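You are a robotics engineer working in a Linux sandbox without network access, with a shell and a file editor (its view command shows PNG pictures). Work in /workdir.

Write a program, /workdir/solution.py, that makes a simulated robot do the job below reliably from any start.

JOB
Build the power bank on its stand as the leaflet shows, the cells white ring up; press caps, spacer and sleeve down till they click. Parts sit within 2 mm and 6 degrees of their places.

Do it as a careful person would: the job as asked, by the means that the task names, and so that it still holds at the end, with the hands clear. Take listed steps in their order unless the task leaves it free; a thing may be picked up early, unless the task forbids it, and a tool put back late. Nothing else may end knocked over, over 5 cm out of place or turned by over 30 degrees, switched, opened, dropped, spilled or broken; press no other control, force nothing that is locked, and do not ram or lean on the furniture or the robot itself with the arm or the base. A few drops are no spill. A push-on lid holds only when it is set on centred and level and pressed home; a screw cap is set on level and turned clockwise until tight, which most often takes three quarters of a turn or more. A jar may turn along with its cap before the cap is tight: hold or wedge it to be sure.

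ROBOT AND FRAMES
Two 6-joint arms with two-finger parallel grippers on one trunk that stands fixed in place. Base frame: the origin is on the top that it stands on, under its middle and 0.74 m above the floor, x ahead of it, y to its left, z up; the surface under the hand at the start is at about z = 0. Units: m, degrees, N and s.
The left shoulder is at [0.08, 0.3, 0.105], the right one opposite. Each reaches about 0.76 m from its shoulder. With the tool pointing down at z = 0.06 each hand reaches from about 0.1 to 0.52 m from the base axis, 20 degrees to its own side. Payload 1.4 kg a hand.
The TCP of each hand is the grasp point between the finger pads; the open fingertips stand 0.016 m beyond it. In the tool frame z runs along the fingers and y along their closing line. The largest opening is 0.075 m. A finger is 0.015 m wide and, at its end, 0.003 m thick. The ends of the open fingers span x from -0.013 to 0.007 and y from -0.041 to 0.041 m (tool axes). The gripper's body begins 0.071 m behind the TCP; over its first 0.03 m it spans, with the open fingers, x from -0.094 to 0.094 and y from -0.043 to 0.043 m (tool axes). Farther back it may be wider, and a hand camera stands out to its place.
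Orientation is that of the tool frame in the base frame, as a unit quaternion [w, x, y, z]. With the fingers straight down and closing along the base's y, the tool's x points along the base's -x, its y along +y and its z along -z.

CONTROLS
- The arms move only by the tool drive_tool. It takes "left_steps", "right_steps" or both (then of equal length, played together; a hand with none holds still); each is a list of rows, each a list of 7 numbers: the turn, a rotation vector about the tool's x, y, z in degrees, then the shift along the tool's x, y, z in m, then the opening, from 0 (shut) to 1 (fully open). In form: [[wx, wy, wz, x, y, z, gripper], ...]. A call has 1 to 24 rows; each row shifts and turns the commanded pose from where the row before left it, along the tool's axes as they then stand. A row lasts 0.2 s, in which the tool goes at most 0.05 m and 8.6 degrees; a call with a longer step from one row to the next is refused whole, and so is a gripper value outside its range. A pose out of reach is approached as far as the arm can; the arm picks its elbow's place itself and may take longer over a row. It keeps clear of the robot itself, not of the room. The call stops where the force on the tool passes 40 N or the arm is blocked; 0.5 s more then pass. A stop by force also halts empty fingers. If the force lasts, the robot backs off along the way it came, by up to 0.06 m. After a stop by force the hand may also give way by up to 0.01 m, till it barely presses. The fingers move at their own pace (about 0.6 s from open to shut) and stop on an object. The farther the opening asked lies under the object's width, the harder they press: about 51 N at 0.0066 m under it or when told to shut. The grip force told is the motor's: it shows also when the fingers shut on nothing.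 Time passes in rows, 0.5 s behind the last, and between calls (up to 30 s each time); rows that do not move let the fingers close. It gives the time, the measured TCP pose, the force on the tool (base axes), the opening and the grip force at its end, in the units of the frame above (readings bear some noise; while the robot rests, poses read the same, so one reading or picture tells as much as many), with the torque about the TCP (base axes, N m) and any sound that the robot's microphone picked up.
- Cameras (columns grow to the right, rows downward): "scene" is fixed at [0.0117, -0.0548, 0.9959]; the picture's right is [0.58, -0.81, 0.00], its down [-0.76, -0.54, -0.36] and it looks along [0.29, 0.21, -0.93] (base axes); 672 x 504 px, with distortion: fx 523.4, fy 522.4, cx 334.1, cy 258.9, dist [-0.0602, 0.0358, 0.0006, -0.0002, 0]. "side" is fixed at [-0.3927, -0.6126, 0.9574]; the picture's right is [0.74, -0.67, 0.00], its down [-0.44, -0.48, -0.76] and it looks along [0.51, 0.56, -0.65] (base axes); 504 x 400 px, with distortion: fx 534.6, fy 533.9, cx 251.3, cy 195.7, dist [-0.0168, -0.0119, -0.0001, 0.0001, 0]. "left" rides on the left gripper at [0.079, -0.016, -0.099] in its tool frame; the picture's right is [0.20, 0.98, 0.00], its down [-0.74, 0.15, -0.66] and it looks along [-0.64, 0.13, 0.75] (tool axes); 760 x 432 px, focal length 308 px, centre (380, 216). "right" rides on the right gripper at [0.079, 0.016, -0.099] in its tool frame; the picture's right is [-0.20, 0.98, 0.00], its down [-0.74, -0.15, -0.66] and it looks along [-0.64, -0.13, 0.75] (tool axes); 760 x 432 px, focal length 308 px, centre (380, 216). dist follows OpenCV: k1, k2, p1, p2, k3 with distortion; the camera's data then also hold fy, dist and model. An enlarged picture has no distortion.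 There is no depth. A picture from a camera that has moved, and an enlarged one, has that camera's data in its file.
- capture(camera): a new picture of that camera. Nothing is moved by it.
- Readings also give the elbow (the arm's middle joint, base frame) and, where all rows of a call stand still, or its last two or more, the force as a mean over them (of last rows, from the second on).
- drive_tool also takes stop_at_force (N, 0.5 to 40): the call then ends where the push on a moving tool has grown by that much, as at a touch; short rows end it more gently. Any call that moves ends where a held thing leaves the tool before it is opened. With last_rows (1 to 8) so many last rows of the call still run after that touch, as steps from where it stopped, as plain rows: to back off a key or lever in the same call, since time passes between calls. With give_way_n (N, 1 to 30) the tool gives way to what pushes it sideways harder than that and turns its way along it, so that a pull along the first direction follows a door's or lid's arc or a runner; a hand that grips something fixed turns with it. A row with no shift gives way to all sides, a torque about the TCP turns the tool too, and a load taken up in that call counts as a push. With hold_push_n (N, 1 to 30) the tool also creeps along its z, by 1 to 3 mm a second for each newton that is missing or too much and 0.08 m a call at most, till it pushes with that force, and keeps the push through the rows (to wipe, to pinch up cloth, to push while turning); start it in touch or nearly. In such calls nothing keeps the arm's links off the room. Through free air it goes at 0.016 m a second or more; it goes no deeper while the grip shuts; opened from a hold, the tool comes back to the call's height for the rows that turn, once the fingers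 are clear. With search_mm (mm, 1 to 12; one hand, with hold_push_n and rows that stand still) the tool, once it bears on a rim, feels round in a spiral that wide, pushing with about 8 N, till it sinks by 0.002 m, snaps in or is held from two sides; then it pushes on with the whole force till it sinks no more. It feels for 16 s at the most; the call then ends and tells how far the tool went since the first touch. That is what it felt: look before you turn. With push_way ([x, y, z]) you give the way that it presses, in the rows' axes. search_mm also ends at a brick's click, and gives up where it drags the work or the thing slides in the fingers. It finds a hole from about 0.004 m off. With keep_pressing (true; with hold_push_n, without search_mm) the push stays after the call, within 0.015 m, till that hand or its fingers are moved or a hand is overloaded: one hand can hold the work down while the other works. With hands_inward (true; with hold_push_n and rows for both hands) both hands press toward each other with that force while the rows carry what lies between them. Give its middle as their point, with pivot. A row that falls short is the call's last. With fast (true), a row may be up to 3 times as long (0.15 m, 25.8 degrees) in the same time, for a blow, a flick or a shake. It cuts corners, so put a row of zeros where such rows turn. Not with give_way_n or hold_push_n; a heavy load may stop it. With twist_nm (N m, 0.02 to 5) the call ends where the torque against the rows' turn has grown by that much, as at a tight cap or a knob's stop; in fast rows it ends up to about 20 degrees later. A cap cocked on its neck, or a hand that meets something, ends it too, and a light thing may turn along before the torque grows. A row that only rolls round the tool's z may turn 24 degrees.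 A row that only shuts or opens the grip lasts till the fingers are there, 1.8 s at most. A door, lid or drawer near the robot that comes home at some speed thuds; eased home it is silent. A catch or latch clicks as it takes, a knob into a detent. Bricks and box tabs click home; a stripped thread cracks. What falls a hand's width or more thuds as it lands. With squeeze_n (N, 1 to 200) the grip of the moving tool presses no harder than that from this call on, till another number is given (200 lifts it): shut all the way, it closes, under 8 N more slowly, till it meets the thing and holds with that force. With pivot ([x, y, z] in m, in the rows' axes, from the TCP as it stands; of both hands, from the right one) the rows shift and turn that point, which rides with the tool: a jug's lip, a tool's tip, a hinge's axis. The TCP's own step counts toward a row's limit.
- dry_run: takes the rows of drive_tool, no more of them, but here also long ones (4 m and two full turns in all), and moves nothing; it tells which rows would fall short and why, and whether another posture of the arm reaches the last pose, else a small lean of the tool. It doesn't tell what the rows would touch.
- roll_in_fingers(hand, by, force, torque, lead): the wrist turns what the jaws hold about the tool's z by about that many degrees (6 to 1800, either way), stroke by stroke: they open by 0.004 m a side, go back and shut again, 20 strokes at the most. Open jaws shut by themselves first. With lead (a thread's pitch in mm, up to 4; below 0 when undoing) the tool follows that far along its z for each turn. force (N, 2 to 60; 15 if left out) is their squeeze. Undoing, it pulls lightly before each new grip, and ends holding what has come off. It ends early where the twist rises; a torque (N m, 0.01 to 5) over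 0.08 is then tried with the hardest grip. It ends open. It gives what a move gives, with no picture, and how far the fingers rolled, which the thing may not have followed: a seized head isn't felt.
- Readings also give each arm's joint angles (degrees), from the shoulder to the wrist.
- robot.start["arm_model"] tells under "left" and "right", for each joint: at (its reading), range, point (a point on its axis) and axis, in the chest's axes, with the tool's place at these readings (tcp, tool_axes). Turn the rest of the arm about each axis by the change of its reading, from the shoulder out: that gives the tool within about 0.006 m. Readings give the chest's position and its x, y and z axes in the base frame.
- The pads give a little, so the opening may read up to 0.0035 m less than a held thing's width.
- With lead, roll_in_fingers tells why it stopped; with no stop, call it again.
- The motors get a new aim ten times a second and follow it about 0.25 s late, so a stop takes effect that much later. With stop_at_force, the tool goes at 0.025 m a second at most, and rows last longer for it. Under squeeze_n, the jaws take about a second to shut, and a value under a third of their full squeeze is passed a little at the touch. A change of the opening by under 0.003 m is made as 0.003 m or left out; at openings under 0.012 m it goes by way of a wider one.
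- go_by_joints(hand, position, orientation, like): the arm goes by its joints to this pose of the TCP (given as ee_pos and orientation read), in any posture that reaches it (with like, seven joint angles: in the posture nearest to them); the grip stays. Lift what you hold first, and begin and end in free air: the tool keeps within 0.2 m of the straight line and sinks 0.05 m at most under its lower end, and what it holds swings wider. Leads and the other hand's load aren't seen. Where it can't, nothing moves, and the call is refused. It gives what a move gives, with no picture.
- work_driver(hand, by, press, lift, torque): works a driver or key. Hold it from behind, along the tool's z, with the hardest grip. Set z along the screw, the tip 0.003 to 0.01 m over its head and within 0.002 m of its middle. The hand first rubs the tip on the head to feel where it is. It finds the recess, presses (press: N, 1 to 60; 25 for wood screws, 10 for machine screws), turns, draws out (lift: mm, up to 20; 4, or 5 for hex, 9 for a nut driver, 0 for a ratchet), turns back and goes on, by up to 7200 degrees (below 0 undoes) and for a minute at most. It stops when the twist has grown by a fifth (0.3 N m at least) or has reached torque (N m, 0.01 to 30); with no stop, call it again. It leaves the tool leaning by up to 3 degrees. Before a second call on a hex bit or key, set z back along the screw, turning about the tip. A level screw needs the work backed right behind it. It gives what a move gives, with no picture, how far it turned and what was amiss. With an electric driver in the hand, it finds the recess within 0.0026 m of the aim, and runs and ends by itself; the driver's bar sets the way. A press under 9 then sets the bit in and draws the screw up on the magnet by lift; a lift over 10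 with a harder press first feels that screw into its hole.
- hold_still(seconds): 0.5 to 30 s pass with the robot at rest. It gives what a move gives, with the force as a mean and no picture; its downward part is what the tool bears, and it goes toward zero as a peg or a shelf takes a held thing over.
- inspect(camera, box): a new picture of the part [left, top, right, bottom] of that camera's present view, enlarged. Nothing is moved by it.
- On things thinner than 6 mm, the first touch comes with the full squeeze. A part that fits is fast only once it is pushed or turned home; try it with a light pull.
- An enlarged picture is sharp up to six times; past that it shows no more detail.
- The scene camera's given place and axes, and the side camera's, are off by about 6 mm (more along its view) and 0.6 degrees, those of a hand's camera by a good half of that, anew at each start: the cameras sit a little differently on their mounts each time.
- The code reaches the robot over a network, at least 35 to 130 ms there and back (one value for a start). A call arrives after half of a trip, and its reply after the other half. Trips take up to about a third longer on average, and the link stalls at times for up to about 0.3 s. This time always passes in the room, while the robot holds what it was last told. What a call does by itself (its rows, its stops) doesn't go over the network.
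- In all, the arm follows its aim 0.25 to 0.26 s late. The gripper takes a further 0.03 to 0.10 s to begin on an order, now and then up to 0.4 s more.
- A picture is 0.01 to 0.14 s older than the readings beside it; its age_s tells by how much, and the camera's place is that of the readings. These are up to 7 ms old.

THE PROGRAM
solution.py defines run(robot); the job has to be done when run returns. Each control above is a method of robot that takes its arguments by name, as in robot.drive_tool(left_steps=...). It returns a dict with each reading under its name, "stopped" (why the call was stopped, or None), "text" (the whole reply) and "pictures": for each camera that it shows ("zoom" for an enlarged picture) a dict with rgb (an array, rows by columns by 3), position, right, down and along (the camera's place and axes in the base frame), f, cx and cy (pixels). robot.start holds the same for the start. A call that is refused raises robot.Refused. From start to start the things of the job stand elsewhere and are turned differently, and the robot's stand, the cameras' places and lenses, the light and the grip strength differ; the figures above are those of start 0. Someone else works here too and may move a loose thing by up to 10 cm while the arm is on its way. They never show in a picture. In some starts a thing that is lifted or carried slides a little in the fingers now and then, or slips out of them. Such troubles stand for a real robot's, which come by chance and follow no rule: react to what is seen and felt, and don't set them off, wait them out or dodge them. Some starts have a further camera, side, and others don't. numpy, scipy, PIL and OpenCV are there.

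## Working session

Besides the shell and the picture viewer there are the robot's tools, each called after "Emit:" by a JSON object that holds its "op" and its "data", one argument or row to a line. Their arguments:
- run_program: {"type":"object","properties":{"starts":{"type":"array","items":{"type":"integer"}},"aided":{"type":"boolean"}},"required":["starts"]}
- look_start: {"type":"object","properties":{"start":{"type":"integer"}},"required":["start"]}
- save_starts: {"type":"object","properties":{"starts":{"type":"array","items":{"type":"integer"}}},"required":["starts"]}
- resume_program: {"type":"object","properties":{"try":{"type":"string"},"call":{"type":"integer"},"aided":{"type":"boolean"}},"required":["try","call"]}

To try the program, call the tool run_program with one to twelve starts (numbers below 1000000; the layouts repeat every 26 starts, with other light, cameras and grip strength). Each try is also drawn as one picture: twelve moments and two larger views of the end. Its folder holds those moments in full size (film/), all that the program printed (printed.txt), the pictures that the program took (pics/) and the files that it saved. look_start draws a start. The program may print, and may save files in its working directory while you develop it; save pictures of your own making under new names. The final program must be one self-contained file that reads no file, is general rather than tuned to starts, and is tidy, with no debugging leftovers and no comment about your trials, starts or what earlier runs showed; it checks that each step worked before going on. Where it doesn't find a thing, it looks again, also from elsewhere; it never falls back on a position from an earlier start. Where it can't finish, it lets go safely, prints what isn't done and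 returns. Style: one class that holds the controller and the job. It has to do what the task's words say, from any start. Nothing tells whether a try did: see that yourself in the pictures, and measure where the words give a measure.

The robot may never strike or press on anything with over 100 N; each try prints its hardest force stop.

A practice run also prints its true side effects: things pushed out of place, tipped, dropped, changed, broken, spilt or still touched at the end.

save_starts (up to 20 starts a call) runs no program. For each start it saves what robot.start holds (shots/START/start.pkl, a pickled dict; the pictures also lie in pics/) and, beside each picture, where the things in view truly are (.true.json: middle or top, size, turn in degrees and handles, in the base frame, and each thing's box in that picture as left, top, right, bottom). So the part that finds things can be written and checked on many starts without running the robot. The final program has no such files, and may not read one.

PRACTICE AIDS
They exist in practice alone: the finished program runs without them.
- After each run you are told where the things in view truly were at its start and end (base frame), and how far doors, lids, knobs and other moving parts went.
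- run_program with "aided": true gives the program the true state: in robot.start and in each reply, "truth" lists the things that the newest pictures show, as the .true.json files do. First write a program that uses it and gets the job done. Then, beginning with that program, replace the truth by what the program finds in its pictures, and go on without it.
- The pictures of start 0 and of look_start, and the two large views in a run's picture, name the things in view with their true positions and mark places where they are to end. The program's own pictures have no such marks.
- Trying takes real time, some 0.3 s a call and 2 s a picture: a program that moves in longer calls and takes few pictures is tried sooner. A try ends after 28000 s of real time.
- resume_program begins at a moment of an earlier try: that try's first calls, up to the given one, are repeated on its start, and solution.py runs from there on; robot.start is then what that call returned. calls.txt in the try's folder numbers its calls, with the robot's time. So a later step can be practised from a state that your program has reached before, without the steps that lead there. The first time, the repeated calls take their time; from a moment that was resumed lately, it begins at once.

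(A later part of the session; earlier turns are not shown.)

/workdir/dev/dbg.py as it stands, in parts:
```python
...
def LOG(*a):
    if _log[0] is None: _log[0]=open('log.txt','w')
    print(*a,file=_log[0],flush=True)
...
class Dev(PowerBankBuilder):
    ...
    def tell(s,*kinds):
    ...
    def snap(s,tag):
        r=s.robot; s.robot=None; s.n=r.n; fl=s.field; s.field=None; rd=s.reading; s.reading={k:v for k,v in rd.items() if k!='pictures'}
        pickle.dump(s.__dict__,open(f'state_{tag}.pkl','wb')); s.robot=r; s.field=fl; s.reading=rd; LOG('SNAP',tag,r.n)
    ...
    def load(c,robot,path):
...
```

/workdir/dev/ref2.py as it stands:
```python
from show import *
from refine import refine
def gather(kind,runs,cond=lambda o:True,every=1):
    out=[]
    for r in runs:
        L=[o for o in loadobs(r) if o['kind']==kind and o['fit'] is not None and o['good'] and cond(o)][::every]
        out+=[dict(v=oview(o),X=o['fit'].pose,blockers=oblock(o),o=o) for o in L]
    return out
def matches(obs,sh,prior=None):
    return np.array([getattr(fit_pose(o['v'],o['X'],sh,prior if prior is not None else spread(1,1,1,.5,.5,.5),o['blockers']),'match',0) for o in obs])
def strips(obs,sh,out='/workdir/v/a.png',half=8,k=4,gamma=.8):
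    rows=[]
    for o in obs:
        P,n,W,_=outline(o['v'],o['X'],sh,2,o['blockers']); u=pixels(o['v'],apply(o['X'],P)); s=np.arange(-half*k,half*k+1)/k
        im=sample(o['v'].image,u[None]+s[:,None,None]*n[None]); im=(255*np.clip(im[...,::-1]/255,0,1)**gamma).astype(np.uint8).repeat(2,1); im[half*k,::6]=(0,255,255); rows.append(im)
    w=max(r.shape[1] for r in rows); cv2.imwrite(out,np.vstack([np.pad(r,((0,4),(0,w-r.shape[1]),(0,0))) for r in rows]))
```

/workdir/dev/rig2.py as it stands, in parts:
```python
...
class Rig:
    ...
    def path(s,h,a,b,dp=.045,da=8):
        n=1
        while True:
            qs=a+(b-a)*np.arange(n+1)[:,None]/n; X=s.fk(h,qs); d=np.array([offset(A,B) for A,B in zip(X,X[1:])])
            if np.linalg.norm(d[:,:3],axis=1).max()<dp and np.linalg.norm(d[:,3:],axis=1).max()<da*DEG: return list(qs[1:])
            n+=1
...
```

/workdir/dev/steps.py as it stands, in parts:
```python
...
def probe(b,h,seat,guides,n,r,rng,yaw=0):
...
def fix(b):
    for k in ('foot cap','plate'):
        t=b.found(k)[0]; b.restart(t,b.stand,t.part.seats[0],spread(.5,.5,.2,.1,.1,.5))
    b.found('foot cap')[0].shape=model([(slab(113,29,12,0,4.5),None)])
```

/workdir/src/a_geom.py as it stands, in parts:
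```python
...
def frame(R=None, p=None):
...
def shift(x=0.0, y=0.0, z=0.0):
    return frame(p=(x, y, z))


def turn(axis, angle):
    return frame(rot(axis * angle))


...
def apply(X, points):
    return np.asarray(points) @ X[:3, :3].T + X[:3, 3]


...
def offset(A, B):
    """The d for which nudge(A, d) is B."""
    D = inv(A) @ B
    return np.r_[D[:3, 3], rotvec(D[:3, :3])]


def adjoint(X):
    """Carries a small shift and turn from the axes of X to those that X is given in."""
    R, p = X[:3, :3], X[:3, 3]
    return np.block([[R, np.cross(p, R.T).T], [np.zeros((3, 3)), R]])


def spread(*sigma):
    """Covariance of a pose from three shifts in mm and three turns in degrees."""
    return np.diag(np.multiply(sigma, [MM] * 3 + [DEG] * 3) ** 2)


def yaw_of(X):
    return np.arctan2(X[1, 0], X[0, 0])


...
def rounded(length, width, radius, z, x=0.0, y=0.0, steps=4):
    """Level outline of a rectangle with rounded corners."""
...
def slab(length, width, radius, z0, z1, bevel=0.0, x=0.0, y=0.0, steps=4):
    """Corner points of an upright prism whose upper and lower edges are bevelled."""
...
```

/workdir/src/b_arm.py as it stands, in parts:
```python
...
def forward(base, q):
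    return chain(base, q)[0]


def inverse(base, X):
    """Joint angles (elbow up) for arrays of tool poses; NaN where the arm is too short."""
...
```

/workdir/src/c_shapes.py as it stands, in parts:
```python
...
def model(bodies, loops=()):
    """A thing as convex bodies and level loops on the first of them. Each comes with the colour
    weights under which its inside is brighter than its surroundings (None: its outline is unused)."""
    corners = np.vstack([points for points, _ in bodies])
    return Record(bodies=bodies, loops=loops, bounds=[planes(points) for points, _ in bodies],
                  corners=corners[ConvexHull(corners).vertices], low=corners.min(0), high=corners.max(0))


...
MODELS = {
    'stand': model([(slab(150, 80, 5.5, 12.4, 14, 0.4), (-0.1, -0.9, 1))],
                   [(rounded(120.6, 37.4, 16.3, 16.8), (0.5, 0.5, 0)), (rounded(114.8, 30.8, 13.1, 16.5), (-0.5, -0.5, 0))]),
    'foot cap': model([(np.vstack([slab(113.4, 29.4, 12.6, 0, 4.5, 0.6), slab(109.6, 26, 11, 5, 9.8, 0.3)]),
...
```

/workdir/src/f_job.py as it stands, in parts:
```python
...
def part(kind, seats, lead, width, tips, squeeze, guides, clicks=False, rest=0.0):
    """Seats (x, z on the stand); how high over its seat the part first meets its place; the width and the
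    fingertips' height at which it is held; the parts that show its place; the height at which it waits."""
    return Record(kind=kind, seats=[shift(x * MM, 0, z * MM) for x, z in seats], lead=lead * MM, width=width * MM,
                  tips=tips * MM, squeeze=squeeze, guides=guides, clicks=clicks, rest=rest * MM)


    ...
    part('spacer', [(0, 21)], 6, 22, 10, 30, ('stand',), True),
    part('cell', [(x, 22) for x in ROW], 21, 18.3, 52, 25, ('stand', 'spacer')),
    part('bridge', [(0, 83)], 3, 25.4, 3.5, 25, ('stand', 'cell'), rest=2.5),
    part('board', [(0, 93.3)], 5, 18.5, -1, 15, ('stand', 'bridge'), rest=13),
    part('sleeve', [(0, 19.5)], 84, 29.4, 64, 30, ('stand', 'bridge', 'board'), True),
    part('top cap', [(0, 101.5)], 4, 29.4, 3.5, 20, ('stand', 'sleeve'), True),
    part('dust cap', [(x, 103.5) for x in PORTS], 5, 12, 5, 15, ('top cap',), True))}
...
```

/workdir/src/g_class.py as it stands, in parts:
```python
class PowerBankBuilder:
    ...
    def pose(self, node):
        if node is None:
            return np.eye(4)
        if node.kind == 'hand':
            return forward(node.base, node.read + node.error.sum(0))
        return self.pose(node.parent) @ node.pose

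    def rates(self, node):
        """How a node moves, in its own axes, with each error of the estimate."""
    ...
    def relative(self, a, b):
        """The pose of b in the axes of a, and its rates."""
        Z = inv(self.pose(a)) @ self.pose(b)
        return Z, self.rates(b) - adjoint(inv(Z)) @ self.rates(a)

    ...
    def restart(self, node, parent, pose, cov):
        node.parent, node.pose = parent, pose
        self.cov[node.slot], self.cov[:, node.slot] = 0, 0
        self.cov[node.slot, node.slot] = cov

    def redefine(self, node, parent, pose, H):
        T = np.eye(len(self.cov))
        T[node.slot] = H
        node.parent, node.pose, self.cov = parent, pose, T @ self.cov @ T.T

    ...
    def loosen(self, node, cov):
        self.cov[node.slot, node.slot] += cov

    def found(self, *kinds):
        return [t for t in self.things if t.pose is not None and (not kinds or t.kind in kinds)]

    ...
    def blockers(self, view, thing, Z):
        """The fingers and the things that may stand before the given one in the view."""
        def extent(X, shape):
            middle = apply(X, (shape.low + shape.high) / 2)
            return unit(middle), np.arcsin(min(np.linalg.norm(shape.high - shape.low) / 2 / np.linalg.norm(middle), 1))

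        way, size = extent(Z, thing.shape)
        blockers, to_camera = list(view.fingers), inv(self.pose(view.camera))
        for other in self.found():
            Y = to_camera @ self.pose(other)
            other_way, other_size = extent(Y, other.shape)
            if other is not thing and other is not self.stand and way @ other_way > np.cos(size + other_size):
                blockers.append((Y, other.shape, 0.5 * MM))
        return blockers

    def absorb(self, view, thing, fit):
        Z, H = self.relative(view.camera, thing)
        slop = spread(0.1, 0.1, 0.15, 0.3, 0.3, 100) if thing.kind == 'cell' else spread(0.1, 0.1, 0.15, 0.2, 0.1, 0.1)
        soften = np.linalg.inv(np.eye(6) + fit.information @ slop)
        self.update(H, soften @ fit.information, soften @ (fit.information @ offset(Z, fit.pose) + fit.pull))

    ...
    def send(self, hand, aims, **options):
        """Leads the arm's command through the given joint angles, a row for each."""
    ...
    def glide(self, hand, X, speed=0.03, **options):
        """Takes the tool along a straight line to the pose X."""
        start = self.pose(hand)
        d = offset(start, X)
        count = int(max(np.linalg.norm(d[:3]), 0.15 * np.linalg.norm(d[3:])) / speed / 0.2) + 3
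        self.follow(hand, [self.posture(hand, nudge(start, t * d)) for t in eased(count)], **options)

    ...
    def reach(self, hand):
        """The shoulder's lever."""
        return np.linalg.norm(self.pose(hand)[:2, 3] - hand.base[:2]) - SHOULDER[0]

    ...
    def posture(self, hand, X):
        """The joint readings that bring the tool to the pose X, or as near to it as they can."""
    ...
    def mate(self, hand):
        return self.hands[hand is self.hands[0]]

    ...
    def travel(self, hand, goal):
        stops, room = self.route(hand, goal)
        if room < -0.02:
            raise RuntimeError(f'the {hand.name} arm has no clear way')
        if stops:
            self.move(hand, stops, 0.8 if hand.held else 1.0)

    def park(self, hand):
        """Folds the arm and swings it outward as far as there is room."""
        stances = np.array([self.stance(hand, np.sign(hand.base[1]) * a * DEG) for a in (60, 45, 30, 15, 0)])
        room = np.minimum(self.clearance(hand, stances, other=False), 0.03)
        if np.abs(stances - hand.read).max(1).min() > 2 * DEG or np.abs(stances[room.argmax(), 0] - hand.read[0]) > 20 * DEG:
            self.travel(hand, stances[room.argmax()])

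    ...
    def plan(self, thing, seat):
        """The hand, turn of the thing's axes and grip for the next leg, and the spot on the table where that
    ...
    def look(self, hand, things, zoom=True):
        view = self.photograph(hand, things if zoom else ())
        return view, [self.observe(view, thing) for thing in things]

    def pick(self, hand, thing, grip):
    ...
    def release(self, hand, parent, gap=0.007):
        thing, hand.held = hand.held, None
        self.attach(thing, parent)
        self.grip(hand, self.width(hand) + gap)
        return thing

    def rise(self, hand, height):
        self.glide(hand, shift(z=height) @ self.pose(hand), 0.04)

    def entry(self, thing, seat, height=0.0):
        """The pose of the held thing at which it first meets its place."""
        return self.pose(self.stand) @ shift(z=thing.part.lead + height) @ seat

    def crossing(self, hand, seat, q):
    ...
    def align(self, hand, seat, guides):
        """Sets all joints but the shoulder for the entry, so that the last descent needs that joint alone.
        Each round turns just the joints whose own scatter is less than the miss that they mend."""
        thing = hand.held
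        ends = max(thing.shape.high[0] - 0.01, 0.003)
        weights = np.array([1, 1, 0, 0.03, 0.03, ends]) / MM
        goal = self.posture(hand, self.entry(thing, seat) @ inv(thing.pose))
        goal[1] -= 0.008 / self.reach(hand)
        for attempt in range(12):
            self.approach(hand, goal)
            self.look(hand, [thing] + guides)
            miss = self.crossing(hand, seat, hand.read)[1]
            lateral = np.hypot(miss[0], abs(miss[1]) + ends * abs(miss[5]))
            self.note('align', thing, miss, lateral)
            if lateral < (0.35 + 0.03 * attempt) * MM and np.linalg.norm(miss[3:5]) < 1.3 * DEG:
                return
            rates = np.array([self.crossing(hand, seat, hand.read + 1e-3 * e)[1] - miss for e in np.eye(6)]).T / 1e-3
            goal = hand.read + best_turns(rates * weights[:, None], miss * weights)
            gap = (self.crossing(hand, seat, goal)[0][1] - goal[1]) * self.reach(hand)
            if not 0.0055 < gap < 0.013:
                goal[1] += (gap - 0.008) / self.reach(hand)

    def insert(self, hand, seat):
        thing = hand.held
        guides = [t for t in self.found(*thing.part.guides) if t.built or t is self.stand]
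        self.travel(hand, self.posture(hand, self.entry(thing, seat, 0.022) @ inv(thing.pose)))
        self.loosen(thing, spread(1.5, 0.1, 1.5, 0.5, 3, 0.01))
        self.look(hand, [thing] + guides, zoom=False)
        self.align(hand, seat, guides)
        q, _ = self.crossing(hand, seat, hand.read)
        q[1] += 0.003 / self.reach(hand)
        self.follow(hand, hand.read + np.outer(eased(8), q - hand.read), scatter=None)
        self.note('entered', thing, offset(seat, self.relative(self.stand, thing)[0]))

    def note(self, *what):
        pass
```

View /workdir/v/a.png

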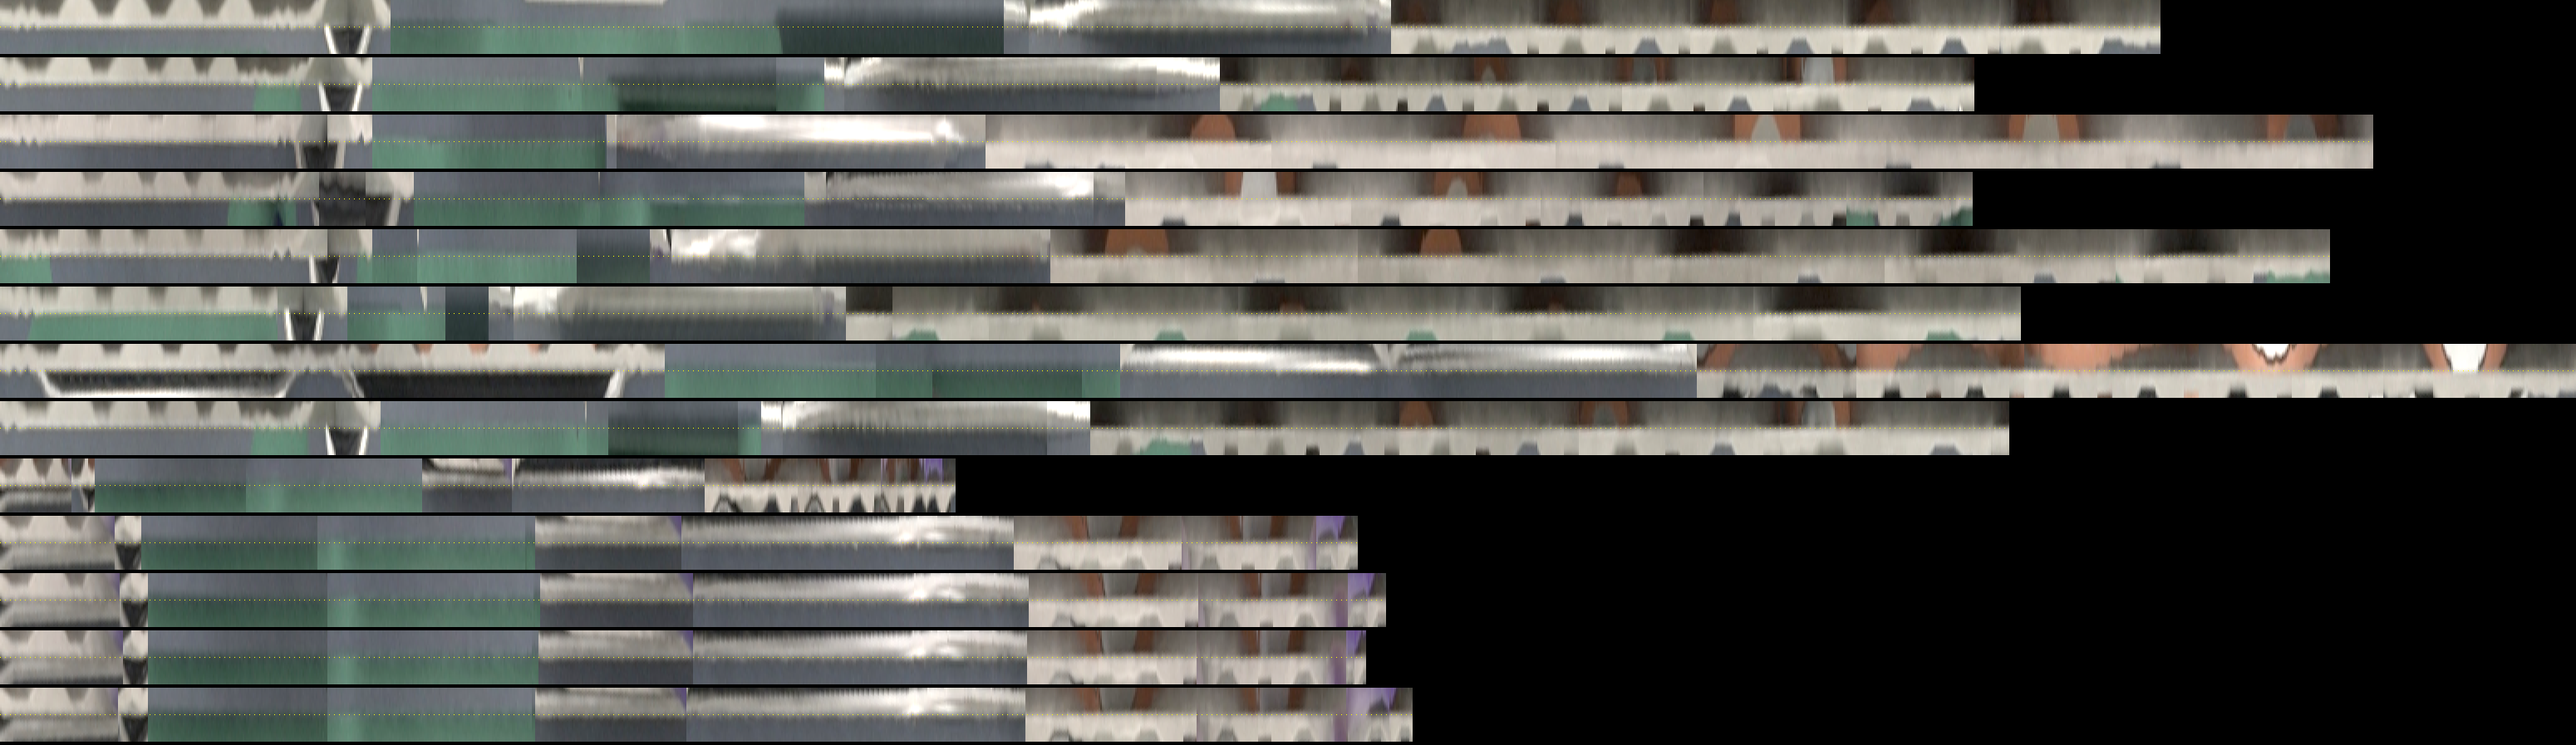

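```bash
cd /workdir; export OMP_NUM_THREADS=1; python3 - <<'E'
s=open('src/c_shapes.py').read()
s=s.replace("slab(150, 80, 5.5, 12.4, 14, 0.4)","slab(150.1, 80.1, 5.4, 13.4, 13.8)").replace("rounded(120.6, 37.4, 16.3, 16.8)","rounded(121, 37.4, 16.4, 17)")
open('src/c_shapes.py','w').write(s)
s=open('src/g_class.py').read()
s=s.replace("""        soften = np.linalg.inv(np.eye(6) + fit.information @ slop)
""","""        soften = np.linalg.inv((5 if thing is self.stand else 1) * np.eye(6) + fit.information @ slop)
""")
s=s.replace("""            if other is not thing and other is not self.stand and way @ other_way > np.cos(size + other_size):
""","""            open_to_view = other is thing or other is self.stand or (other.kind, thing.kind) == ('foot cap', 'plate')
            if not open_to_view and way @ other_way > np.cos(size + other_size):
""")
s=s.replace("""        return self.pose(self.stand) @ shift(z=thing.part.lead + height) @ seat
""","""        base = self.found(thing.part.guides[0])[0]
        origin = self.pose(base) if base is self.stand else self.pose(base) @ inv(base.part.seats[0])
        place = apply(origin, seat[:3, 3] + EZ * thing.part.lead)
        return frame(self.pose(self.stand)[:3, :3], place) @ shift(z=height) @ turn(EZ, yaw_of(inv(self.pose(self.stand)) @ origin))
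""")
open('src/g_class.py','w').write(s)
s=open('src/f_job.py').read()
s=s.replace("('stand', 'spacer')","('spacer', 'stand')").replace("('stand', 'cell')","('spacer', 'stand', 'cell')").replace("('stand', 'bridge')","('bridge', 'stand')").replace("('stand', 'bridge', 'board')","('bridge', 'stand', 'board')").replace("('stand', 'sleeve')","('sleeve', 'stand')")
s=s.replace("21, 18.3, 52","21, 18.4, 52")
open('src/f_job.py','w').write(s)
s=open('dev/steps.py').read()
s=s.replace("    b.found('foot cap')[0].shape=model([(slab(113,29,12,0,4.5),None)])\n","").replace("for k in ('foot cap','plate'):\n        t=b.found(k)[0]; b.restart(t,b.stand,t.part.seats[0],spread(.5,.5,.2,.1,.1,.5))","for k in ('foot cap','plate','spacer'):\n        t=b.found(k)[0]; b.restart(t,b.stand,t.part.seats[0],spread(.3,.3,.3,.2,.1,.3))")
open('dev/steps.py','w').write(s)
E
cat > solution.py <<'E'
import sys; sys.path.insert(0,'/workdir/dev')
from steps import *
def run(robot):
    b=Dev.load(robot,'/workdir/runs/023_start0/state_picked.pkl'); h=b.hands[0]; fix(b); t=h.held; seat=t.part.seats[2]
    G=[b.stand]+b.found('spacer')
    b.travel(h,b.posture(h,b.entry(t,seat,.022)@inv(t.pose))); b.loosen(t,spread(1.5, 0.1, 1.5, 0.5, 3, 0.01)); b.look(h,[t]+G,False); b.snap('over')
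    probe(b,h,seat,G,20,.002,np.random.default_rng(0)); b.snap('probed')
E
```

```text
(no output)
```

Emit:
{"op": "resume_program", "data": {
  "try": "023_start0",
  "call": 208,
  "aided": true
}}

```text
start 0: the program ran to its end; ended at 438 s after 102 calls; force stops 0; side effects: bank cell0 is still touched; picture: runs/025_start0/film.png
truly, at the start (base frame, m): steel assembly stand middle [0.276, 0.114, 0.009], turned -171.0 degrees; copper contact plate middle [0.26, 0.334, 0.015], turned -116.0 degrees; purple round cell middle [0.047, 0.105, 0.033], turned 92.0 degrees; purple round cell middle [0.416, -0.122, 0.033], turned -12.0 degrees; purple round cell middle [0.447, 0.064, 0.033], turned 91.0 degrees; purple round cell middle [0.386, 0.137, 0.033], turned 151.0 degrees; purple round cell middle [0.454, 0.113, 0.033], turned 128.0 degrees; red cell bridge middle [0.466, 0.3, 0.008], turned -89.0 degrees; green charger board middle [0.361, 0.285, 0.018], turned -116.0 degrees; black foot cap middle [0.21, 0.358, 0.018], turned -116.0 degrees; white cell spacer middle [0.112, -0.001, 0.011], turned -58.0 degrees; blue metal sleeve middle [0.455, -0.024, 0.043], turned -94.0 degrees; grey top cap middle [0.205, -0.016, 0.004], turned -119.0 degrees; orange dust cap middle [0.258, -0.11, 0.005], turned 24.0 degrees; orange dust cap middle [0.125, 0.169, 0.005], turned -95.0 degrees; teal phone back middle [0.324, -0.39, 0.031], turned -90.0 degrees
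truly, at the end (base frame, m): steel assembly stand middle [0.276, 0.114, 0.009], turned -171.0 degrees; copper contact plate middle [0.276, 0.114, 0.021], turned -170.0 degrees; purple round cell middle [0.276, 0.114, 0.083], turned 100.0 degrees; purple round cell middle [0.416, -0.122, 0.033], turned -12.0 degrees; purple round cell middle [0.447, 0.064, 0.033], turned 91.0 degrees; purple round cell middle [0.386, 0.137, 0.033], turned 151.0 degrees; purple round cell middle [0.454, 0.113, 0.033], turned 128.0 degrees; red cell bridge middle [0.466, 0.3, 0.008], turned -89.0 degrees; green charger board middle [0.361, 0.285, 0.018], turned -116.0 degrees; black foot cap middle [0.276, 0.114, 0.019], turned -171.0 degrees; white cell spacer middle [0.276, 0.114, 0.032], turned 9.0 degrees; blue metal sleeve middle [0.455, -0.024, 0.043], turned -94.0 degrees; grey top cap middle [0.205, -0.016, 0.004], turned -119.0 degrees; orange dust cap middle [0.258, -0.11, 0.005], turned 24.0 degrees; orange dust cap middle [0.125, 0.169, 0.005], turned -95.0 degrees; black cell holder middle [0.354, -0.045, 0.008], turned -90.0 degrees
```

```bash
cd /workdir; cut -c1-170 runs/025_start0/log.txt | head -12; grep "PROBE\|TRUE" runs/025_start0/log.txt | paste - - | cut -c8-
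```

```text
208 route left 0.0 [-80 -16 36 -33 2 -12 -34 10 3]
209    mv l 20 t282 d [46.0 26.1 -33.4 7.6 -0.3 37.5] miss [-0.30 -0.29 0.30 0.03 -0.27 -0.39] F [0.7 0.9 1.0]
210 observe cell left f307 OK m0.98 s0.70 [-0.8 -0.3 -0.3 -0.7 1.0 -0.0]
210 observe stand left f307 OK m0.98 s0.66 [-1.0 -1.3 0.8 -0.1 -0.0 -0.2]
210 observe spacer left f307 OK m1.00 s0.50 [0.4 -0.2 -0.3 0.0 -0.0 0.3]
SNAP over 210
211    mv l 15 t286 d [-0.8 -1.6 4.6 -5.1 1.3 -0.8] miss [0.09 -0.12 0.41 -0.27 0.18 0.46] F [-0.9 0.0 0.2]
212 observe cell left f509 OK m0.98 s0.68 [-0.4 -0.0 0.9 0.1 -0.2 -0.0]
212 observe stand left f509 OK m0.85 s0.59 [1.1 2.0 0.0 0.0 -0.1 0.1]
212 observe spacer left f509 OK m1.00 s0.45 [0.5 -0.0 -0.2 -0.0 0.1 -0.0]
213    mv l 10 t289 d [0.0 3.2 0.0 0.0 0.0 0.0] miss [0.00 -1.08 -0.20 0.20 -0.20 0.00] F [-1.4 1.5 5.6]
214 observe cell left f509 OK m0.97 s0.69 [-0.1 0.0 0.3 0.0 -0.1 -0.0]
 cell [2.3 1.7 75.0] [0.043, 0.108] yaw -89.0 tilt 0	PROBE cell [-2.0 -1.0 0.0 -0.0 -0.3 -0.5] -> [-2.1 -1.1 20.7 0.2 -0.0 -0.4] F [-1.4 1.5 5.6]
 cell [0.0 0.0 70.0] [0.037, 0.102] yaw -89.0 tilt 1	PROBE cell [-0.5 -0.0 0.0 -0.1 0.1 -0.2] -> [0.0 -0.2 15.3 0.5 0.7 -0.0] F [-1.7 0.7 0.5]
 cell [0.5 3.0 75.0] [0.043, 0.108] yaw -88.0 tilt 0	PROBE cell [0.2 -2.4 -0.0 -0.0 0.2 -0.1] -> [0.4 -2.6 20.7 0.1 0.3 0.2] F [-1.2 1.4 4.5]
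 cell [0.2 1.0 69.0] [0.036, 0.101] yaw -88.0 tilt 1	PROBE cell [-1.1 -0.4 0.0 0.1 0.1 0.2] -> [0.0 -0.3 14.5 1.0 0.6 0.4] F [-0.6 -0.2 -0.2]
 cell [4.6 3.3 75.0] [0.043, 0.108] yaw -89.0 tilt 0	PROBE cell [-4.2 -2.9 0.0 -0.2 0.0 -0.4] -> [-4.0 -3.1 20.7 0.0 0.4 -0.2] F [-1.5 1.6 5.1]
 cell [0.0 0.0 71.0] [0.038, 0.103] yaw -88.0 tilt 1	PROBE cell [-1.2 0.3 0.0 0.1 0.1 0.2] -> [0.0 -0.3 16.3 0.5 0.5 0.3] F [-0.8 -0.2 0.5]
 cell [0.2 1.0 70.0] [0.037, 0.102] yaw -89.0 tilt 1	PROBE cell [-0.5 -1.2 0.0 -0.1 0.1 -0.0] -> [-0.2 -0.4 15.5 0.7 0.7 0.1] F [-0.9 0.0 -1.1]
 cell [0.2 1.0 70.0] [0.038, 0.103] yaw -88.0 tilt 1	PROBE cell [-2.0 0.2 0.0 0.2 0.0 -0.1] -> [-0.0 -0.1 15.8 0.6 0.4 0.2] F [-0.4 -0.3 -0.1]
 cell [0.2 1.0 69.0] [0.037, 0.102] yaw -89.0 tilt 1	PROBE cell [0.0 -0.5 0.0 0.2 0.0 -0.2] -> [0.0 -0.3 14.9 0.9 0.8 0.0] F [-0.3 0.7 0.6]
 cell [0.0 0.0 70.0] [0.038, 0.103] yaw -89.0 tilt 0	PROBE cell [-1.6 0.7 0.0 -0.4 0.1 -0.0] -> [0.0 -0.4 15.9 -0.1 0.5 0.1] F [-0.8 0.1 0.0]
 cell [0.2 1.0 68.0] [0.036, 0.101] yaw -89.0 tilt 1	PROBE cell [0.1 -0.3 -0.0 -0.1 -0.0 -0.1] -> [0.1 -0.3 14.0 0.7 0.9 0.1] F [-0.2 0.4 -1.0]
 cell [2.4 2.7 75.0] [0.043, 0.108] yaw -89.0 tilt 0	PROBE cell [-1.5 -2.8 0.0 -0.2 -0.1 -0.0] -> [-1.5 -2.8 20.9 -0.2 0.0 0.1] F [-1.4 0.7 3.9]
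 cell [2.0 -0.3 75.0] [0.043, 0.108] yaw -89.0 tilt 1	PROBE cell [-2.2 0.3 0.0 0.4 0.1 -0.1] -> [-2.0 0.2 20.9 0.5 0.3 0.0] F [-0.7 1.7 5.5]
 cell [0.2 1.0 68.0] [0.036, 0.101] yaw -89.0 tilt 1	PROBE cell [0.3 -1.3 0.0 -0.3 -0.0 -0.4] -> [-0.2 -0.4 14.3 0.6 0.9 -0.2] F [-1.4 0.9 -0.9]
 cell [3.4 2.5 75.0] [0.043, 0.108] yaw -89.0 tilt 0	PROBE cell [-3.1 -2.2 0.0 0.1 0.0 -0.2] -> [-2.8 -2.4 21.0 0.1 0.2 -0.0] F [-1.1 0.4 4.4]
 cell [2.1 0.7 75.0] [0.043, 0.108] yaw -89.0 tilt 0	PROBE cell [-1.9 -0.8 0.0 -0.3 0.1 0.0] -> [-1.8 -0.9 20.9 -0.2 0.2 0.2] F [-1.5 0.8 5.1]
 cell [0.2 1.0 68.0] [0.035, 0.101] yaw -89.0 tilt 1	PROBE cell [-0.2 -0.2 -0.0 -0.0 0.2 -0.1] -> [-0.0 -0.2 13.8 0.9 1.1 0.0] F [-0.5 0.0 -0.9]
 cell [0.2 1.0 69.0] [0.036, 0.102] yaw -89.0 tilt 1	PROBE cell [-1.7 0.1 0.0 0.2 -0.1 -0.3] -> [-0.0 -0.1 14.8 0.9 0.4 -0.2] F [-0.8 0.3 -0.3]
 cell [3.1 0.5 75.0] [0.043, 0.108] yaw -89.0 tilt 0	PROBE cell [-3.1 -0.3 -0.0 -0.0 0.1 -0.0] -> [-2.5 -0.7 20.9 -0.0 0.2 0.1] F [-1.0 1.3 5.7]
 cell [0.0 0.0 69.0] [0.036, 0.101] yaw -89.0 tilt 1	PROBE cell [0.0 0.6 0.0 0.1 -0.1 -0.2] -> [0.4 0.1 14.4 0.7 0.8 -0.1] F [-1.0 0.7 -0.1]
```

```bash
cd /workdir; export OMP_NUM_THREADS=1
python3 - <<'E'
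s=open('src/g_class.py').read()
s=s.replace("(0.35 + 0.03 * attempt) * MM and np.linalg.norm(miss[3:5]) < 1.3 * DEG","(0.7 + 0.05 * attempt) * MM and np.linalg.norm(miss[3:5]) < 1.3 * DEG")
s=s.replace("q[1] += 0.003 / self.reach(hand)","q[1] += 0.006 / self.reach(hand)")
s=s.replace("""    def note(self""","""    def press(self, hand, force):
        \"\"\"Sends the command on down past what the tool bears on, till it clicks or pushes with the force.\"\"\"
        X, clicked = forward(hand.base, hand.aim), False
        for depth in np.arange(1, 14) * 0.006:
            self.send(hand, [inverse(hand.base, shift(z=-depth) @ X)] * 2)
            push = self.reading[hand.name + '_contact_force'][2]
            self.note('press', depth, push / 1000, self.pose(hand)[2, 3])
            clicked = 'snap' in self.reading['text']
            if clicked or push > force:
                break
        self.send(hand, [inverse(hand.base, shift(z=-d) @ X) for d in np.linspace(depth, 0, 4)[1:]])
        return clicked

    def note(self""")
open('src/g_class.py','w').write(s)
E
cat >> dev/steps.py <<'E'
def guides(b,t): return [u for u in b.found(*t.part.guides) if u.built or u is b.stand]
def where(b,t,seat,tag): b.note(tag,t,offset(seat,b.relative(b.stand,t)[0])); b.tell(t.kind)
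def fetch(b,t,seat):
    p=b.plan(t,seat); b.park(b.mate(p.hand)); h=p.hand
    b.redefine(t,None,t.pose@p.turn,adjoint(inv(p.turn))@b.rates(t)); b.pick(h,t,p.grip); return h
def hover(b,h,seat):
    t=h.held; b.travel(h,b.posture(h,b.entry(t,seat,.022)@inv(t.pose))); b.loosen(t,spread(1.5, 0.1, 1.5, 0.5, 3, 0.01)); b.look(h,[t]+guides(b,t),False)
def down(b,h,seat,force=0):
    t=h.held; b.glide(h,b.entry(t,seat,-t.part.lead-.003)@inv(t.pose),.015,scatter=None); b.look(h,[t]+guides(b,t)); where(b,t,seat,'down')
    if force: LOG('click',b.press(h,force)); b.look(h,[t]+guides(b,t)); where(b,t,seat,'pressed')
def away(b,h,seat):
    t=b.release(h,b.stand); t.built=True; b.rise(h,t.shape.high[2]-t.part.tips+.025); b.loosen(t,spread(.5,.5,2,1,1,.01 if t.kind=='cell' else 1)); b.look(h,[u for u in guides(b,t) if u is not t]+[t]); where(b,t,seat,'left')
E
cat > solution.py <<'E'
import sys; sys.path.insert(0,'/workdir/dev')
from steps import *
def run(robot):
    b=Dev.load(robot,'/workdir/runs/025_start0/state_over.pkl'); h=b.hands[0]; t=h.held
    for k in (0,1,2,3,4):
        seat=t.part.seats[k]
        if k: t=min((u for u in b.found('cell') if not u.built),key=lambda u:b.plan(u,seat).cost); h=fetch(b,t,seat)
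        b.insert(h,seat); down(b,h,seat,8); away(b,h,seat); b.snap('cell%d'%k)
    t=b.found('bridge')[0]; seat=t.part.seats[0]; h=fetch(b,t,seat); b.snap('bridge')
    t.part.lead=8*MM; hover(b,h,seat); b.snap('over')
E
```

```text
(no output)
```

Emit:
{"op": "resume_program", "data": {
  "try": "025_start0",
  "call": 210,
  "aided": true
}}

```text
start 0: the program crashed; ended at 385 s after 58 calls; force stops 0; side effects: none; picture: runs/026_start0/film.png
truly, at the start (base frame, m): steel assembly stand middle [0.276, 0.114, 0.009], turned -171.0 degrees; copper contact plate middle [0.26, 0.334, 0.015], turned -116.0 degrees; purple round cell middle [0.047, 0.105, 0.033], turned 92.0 degrees; purple round cell middle [0.416, -0.122, 0.033], turned -12.0 degrees; purple round cell middle [0.447, 0.064, 0.033], turned 91.0 degrees; purple round cell middle [0.386, 0.137, 0.033], turned 151.0 degrees; purple round cell middle [0.454, 0.113, 0.033], turned 128.0 degrees; red cell bridge middle [0.466, 0.3, 0.008], turned -89.0 degrees; green charger board middle [0.361, 0.285, 0.018], turned -116.0 degrees; black foot cap middle [0.21, 0.358, 0.018], turned -116.0 degrees; white cell spacer middle [0.112, -0.001, 0.011], turned -58.0 degrees; blue metal sleeve middle [0.455, -0.024, 0.043], turned -94.0 degrees; grey top cap middle [0.205, -0.016, 0.004], turned -119.0 degrees; orange dust cap middle [0.258, -0.11, 0.005], turned 24.0 degrees; orange dust cap middle [0.125, 0.169, 0.005], turned -95.0 degrees; teal phone back middle [0.324, -0.39, 0.031], turned -90.0 degrees
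truly, at the end (base frame, m): steel assembly stand middle [0.276, 0.114, 0.009], turned -171.0 degrees; copper contact plate middle [0.276, 0.114, 0.021], turned -170.0 degrees; purple round cell middle [0.156, 0.039, 0.009], turned -133.0 degrees; purple round cell middle [0.416, -0.122, 0.033], turned -12.0 degrees; purple round cell middle [0.447, 0.064, 0.033], turned 91.0 degrees; purple round cell middle [0.386, 0.137, 0.033], turned 151.0 degrees; purple round cell middle [0.454, 0.113, 0.033], turned 128.0 degrees; red cell bridge middle [0.466, 0.3, 0.008], turned -89.0 degrees; green charger board middle [0.361, 0.285, 0.018], turned -116.0 degrees; black foot cap middle [0.276, 0.114, 0.019], turned -171.0 degrees; white cell spacer middle [0.276, 0.114, 0.032], turned 9.0 degrees; blue metal sleeve middle [0.455, -0.024, 0.043], turned -94.0 degrees; grey top cap middle [0.205, -0.016, 0.004], turned -120.0 degrees; orange dust cap middle [0.258, -0.11, 0.005], turned 24.0 degrees; orange dust cap middle [0.125, 0.169, 0.005], turned -95.0 degrees; black cell holder middle [0.354, -0.045, 0.008], turned -90.0 degrees
Traceback (most recent call last):
  File "solution.py", line 7, in run
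    if k: t=min((u for u in b.found('cell') if not u.built),key=lambda u:b.plan(u,seat).cost); h=fetch(b,t,seat)
                                                                                                 ~~~~~^^^^^^^^^^
  File "/workdir/dev/steps.py", line 44, in fetch
    b.redefine(t,None,t.pose@p.turn,adjoint(inv(p.turn))@b.rates(t)); b.pick(h,t,p.grip); return h
                                                                      ~~~~~~^^^^^^^^^^^^
  File "/workdir/src/g_class.py", line 550, in pick
    raise RuntimeError(f'the {thing.kind} was not gripped well')
RuntimeError: the cell was not gripped well
```

```bash
cd /workdir; grep -v "   mv\|observe.* OK" runs/026_start0/log.txt | cut -c1-130
```

```text
210 route left 0.0 [-34 10 3 -41 4 10 -41 4 10]
212 observe cell left f307 NO m0.18 s0.70 [-2.1 0.2 0.4 -0.2 -4.8 0.0]
214 observe cell left f704 NO m0.12 s0.74 [-2.3 0.4 1.5 -1.3 -6.9 0.0]
214 align cell [-46.97 -20.43 -0.00 4.49 0.94 -2.36] 51.27
216 observe cell left f727 NO m0.10 s0.66 [0.5 -0.3 -0.9 0.4 -3.4 -0.0]
216 align cell [-46.43 -15.37 -0.00 3.11 0.88 2.84] 48.96
218 observe cell left f685 NO m0.08 s0.45 [2.0 -0.6 -0.5 0.6 3.5 -0.0]
218 align cell [-35.64 -16.42 -0.00 3.05 1.46 1.56] 39.28
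220 observe cell left f690 NO m0.09 s0.75 [-0.3 -0.7 -1.0 1.9 -7.3 -0.0]
220 align cell [-33.43 -14.41 -0.00 1.24 0.92 4.42] 36.50
222 observe cell left f666 NO m0.03 s0.66 [-0.3 -0.2 -1.2 0.7 -2.5 -0.0]
222 align cell [-26.74 -17.04 -0.00 0.66 1.56 4.24] 31.83
224 observe cell left f651 NO m0.04 s0.48 [1.7 -0.6 -0.4 0.2 2.2 -0.0]
224 align cell [-23.30 -16.70 -0.00 0.87 1.69 1.28] 28.71
226 observe cell left f633 NO m0.04 s0.63 [-0.4 -1.9 1.6 4.8 -2.1 -0.0]
226 align cell [-19.12 -12.79 -0.00 1.51 1.34 -0.53] 23.02
228 observe cell left f612 NO m0.07 s0.55 [1.9 0.2 0.9 -0.6 -1.9 0.0]
228 align cell [-14.05 -5.14 -0.00 0.20 0.63 1.51] 14.98
230 observe cell left f590 NO m0.07 s0.66 [-1.1 -0.3 -0.8 0.9 -2.0 0.0]
230 align cell [-9.68 -7.12 -0.00 0.05 1.26 7.53] 12.25
232 observe cell left f570 NO m0.07 s0.43 [3.9 0.0 1.8 0.2 1.8 0.0]
232 align cell [-6.08 -2.87 -0.00 0.87 0.58 7.46] 6.90
234 observe cell left f564 NO m0.07 s0.45 [2.4 0.0 1.6 0.2 1.1 0.0]
234 align cell [-2.26 -1.31 -0.00 0.36 0.33 4.34] 2.73
236 observe cell left f562 NO m0.06 s0.46 [2.0 0.1 1.3 0.1 0.9 0.0]
236 align cell [-2.37 -1.66 -0.00 0.52 0.45 4.90] 3.05
237 entered cell [-1.67 -6.14 38.44 -2.64 -1.94 4.64]
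239 observe cell left f571 NO m0.07 s0.53 [-0.4 -0.2 -0.3 0.1 0.4 0.0]
239 down cell [0.64 -2.51 20.96 -3.61 -2.96 0.32]
240 press 6.00 0.50 102.34
241 press 12.00 1.30 97.05
242 press 18.00 -0.20 90.10
243 press 24.00 0.80 84.44
244 press 30.00 0.90 78.37
245 press 36.00 1.00 73.16
246 press 42.00 0.00 66.25
247 press 48.00 1.20 61.03
248 press 54.00 5.20 58.47
249 press 60.00 9.50 58.51
click False
251 observe cell left f556 NO m0.46 s0.55 [-1.8 -2.3 1.7 3.8 -0.4 -0.0]
251 pressed cell [0.38 0.06 8.07 -2.76 -2.27 0.28]
254 observe cell left f615 NO m0.13 s0.80 [-0.2 0.3 -0.1 -0.9 0.4 -0.0]
254 left cell [0.36 0.05 8.09 -2.79 -2.25 0.29]
SNAP cell0 254
254 PLAN cell [455 107 -0] left lean 0 cost 0.2 
254 PLAN cell [448 58 -0] left lean 10 cost 0.5 
254 PLAN cell [387 132 -0] left lean 0 cost 0.0 
254 PLAN cell [413 -129 -0] right lean 20 cost 1.7 
254 PLAN cell [387 132 -0] left lean 0 cost 0.0 
254 route left 0.0 [-41 -6 12 -24 31 -22 -24 31 -22]
259 lowered [1.13 -1.79 -29.69 2.76 -3.97 0.13]
260 lowered [3.15 -4.61 -26.43 2.98 -3.21 0.56]
261 lowered [4.05 -6.20 -23.57 3.14 -2.58 0.67]
262 lowered [5.32 -7.30 -18.91 3.05 -1.63 0.76]
263 lowered [5.85 -9.05 -17.06 3.29 -1.19 0.87]
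264 lowered [6.89 -9.83 -14.28 3.40 -0.48 0.86]
266 width cell 0.00
```

```bash
cd /workdir; export OMP_NUM_THREADS=1; head -12 runs/026_start0/log.txt | cut -c1-160; sed -n 205,214p runs/026_start0/calls.txt; sed -n 205,214p runs/025_start0/calls.txt;  python3 dev/show.py 026_start0 212,214 "cols=2,gamma=.8"
```

```text
210 route left 0.0 [-34 10 3 -41 4 10 -41 4 10]
211    mv l 3 t282 d [-6.4 -6.2 6.7 -0.8 1.3 -6.4] miss [-11.97 -12.71 -4.57 4.90 2.27 -9.20] F [0.8 -0.1 1.0]
212 observe cell left f307 NO m0.18 s0.70 [-2.1 0.2 0.4 -0.2 -4.8 0.0]
212 observe stand left f307 OK m0.83 s0.61 [0.6 -0.6 1.5 -0.2 -0.2 0.0]
212 observe spacer left f307 OK m0.99 s0.57 [1.4 -0.2 0.9 -0.1 -0.0 -0.0]
213    mv l 16 t286 d [12.0 10.8 9.2 -9.9 -2.1 9.2] miss [-11.34 -12.96 -3.14 4.51 1.41 -9.23] F [-0.6 -0.1 1.0]
214 observe cell left f704 NO m0.12 s0.74 [-2.3 0.4 1.5 -1.3 -6.9 0.0]
214 observe stand left f704 OK m0.70 s0.65 [0.6 1.0 -0.2 -0.0 0.0 0.3]
214 observe spacer left f704 OK m1.00 s0.56 [0.3 0.0 -0.1 0.0 0.1 0.1]
214 align cell [-46.97 -20.43 -0.00 4.49 0.94 -2.36] 51.27
215    mv l 16 t291 d [11.4 11.4 4.8 -4.4 -0.5 4.3] miss [-9.81 -11.94 -1.66 3.05 -0.22 -7.91] F [-0.4 -1.0 1.2]
216 observe cell left f727 NO m0.10 s0.66 [0.5 -0.3 -0.9 0.4 -3.4 -0.0]
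205 271.8 s inspect
206 274.1 s drive_tool
207 275.6 s drive_tool
208 277.5 s drive_tool
209 280.6 s drive_tool
210 280.6 s inspect
211 282.2 s drive_tool
212 282.3 s inspect
213 286.4 s drive_tool
214 286.5 s inspect
205 271.8 s inspect
206 274.1 s drive_tool
207 275.6 s drive_tool
208 277.5 s drive_tool
209 282.5 s drive_tool
210 282.6 s inspect
211 286.3 s drive_tool
212 286.3 s inspect
213 289.1 s drive_tool
214 289.1 s inspect
```

View /workdir/v/a.png

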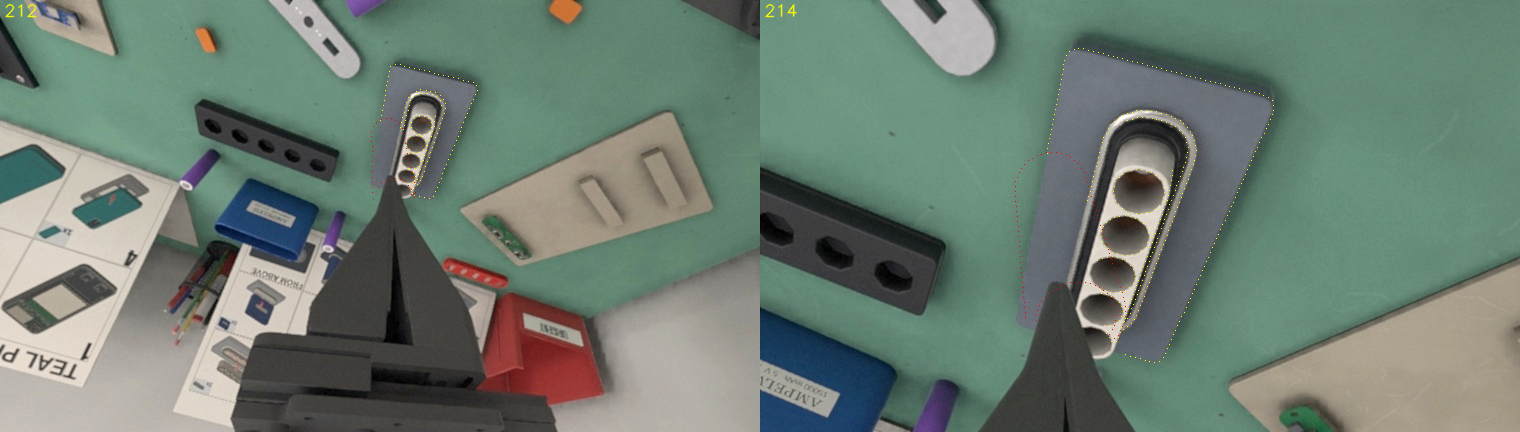

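```bash
cd /workdir; ls runs/026_start0/film; cat runs/026_start0/printed.txt | head; head -3 runs/026_start0/calls.txt
```

```text
00_276s.png
01_291s.png
02_291s.png
03_307s.png
04_326s.png
05_326s.png
06_344s.png
07_344s.png
08_363s.png
09_385s.png
10_385s.png
11_385s.png
Traceback (most recent call last):
  File "solution.py", line 7, in run
    if k: t=min((u for u in b.found('cell') if not u.built),key=lambda u:b.plan(u,seat).cost); h=fetch(b,t,seat)
                                                                                                 ~~~~~^^^^^^^^^^
  File "/workdir/dev/steps.py", line 44, in fetch
    b.redefine(t,None,t.pose@p.turn,adjoint(inv(p.turn))@b.rates(t)); b.pick(h,t,p.grip); return h
1 2.6 s drive_tool
2 2.7 s inspect
3 2.9 s inspect
```

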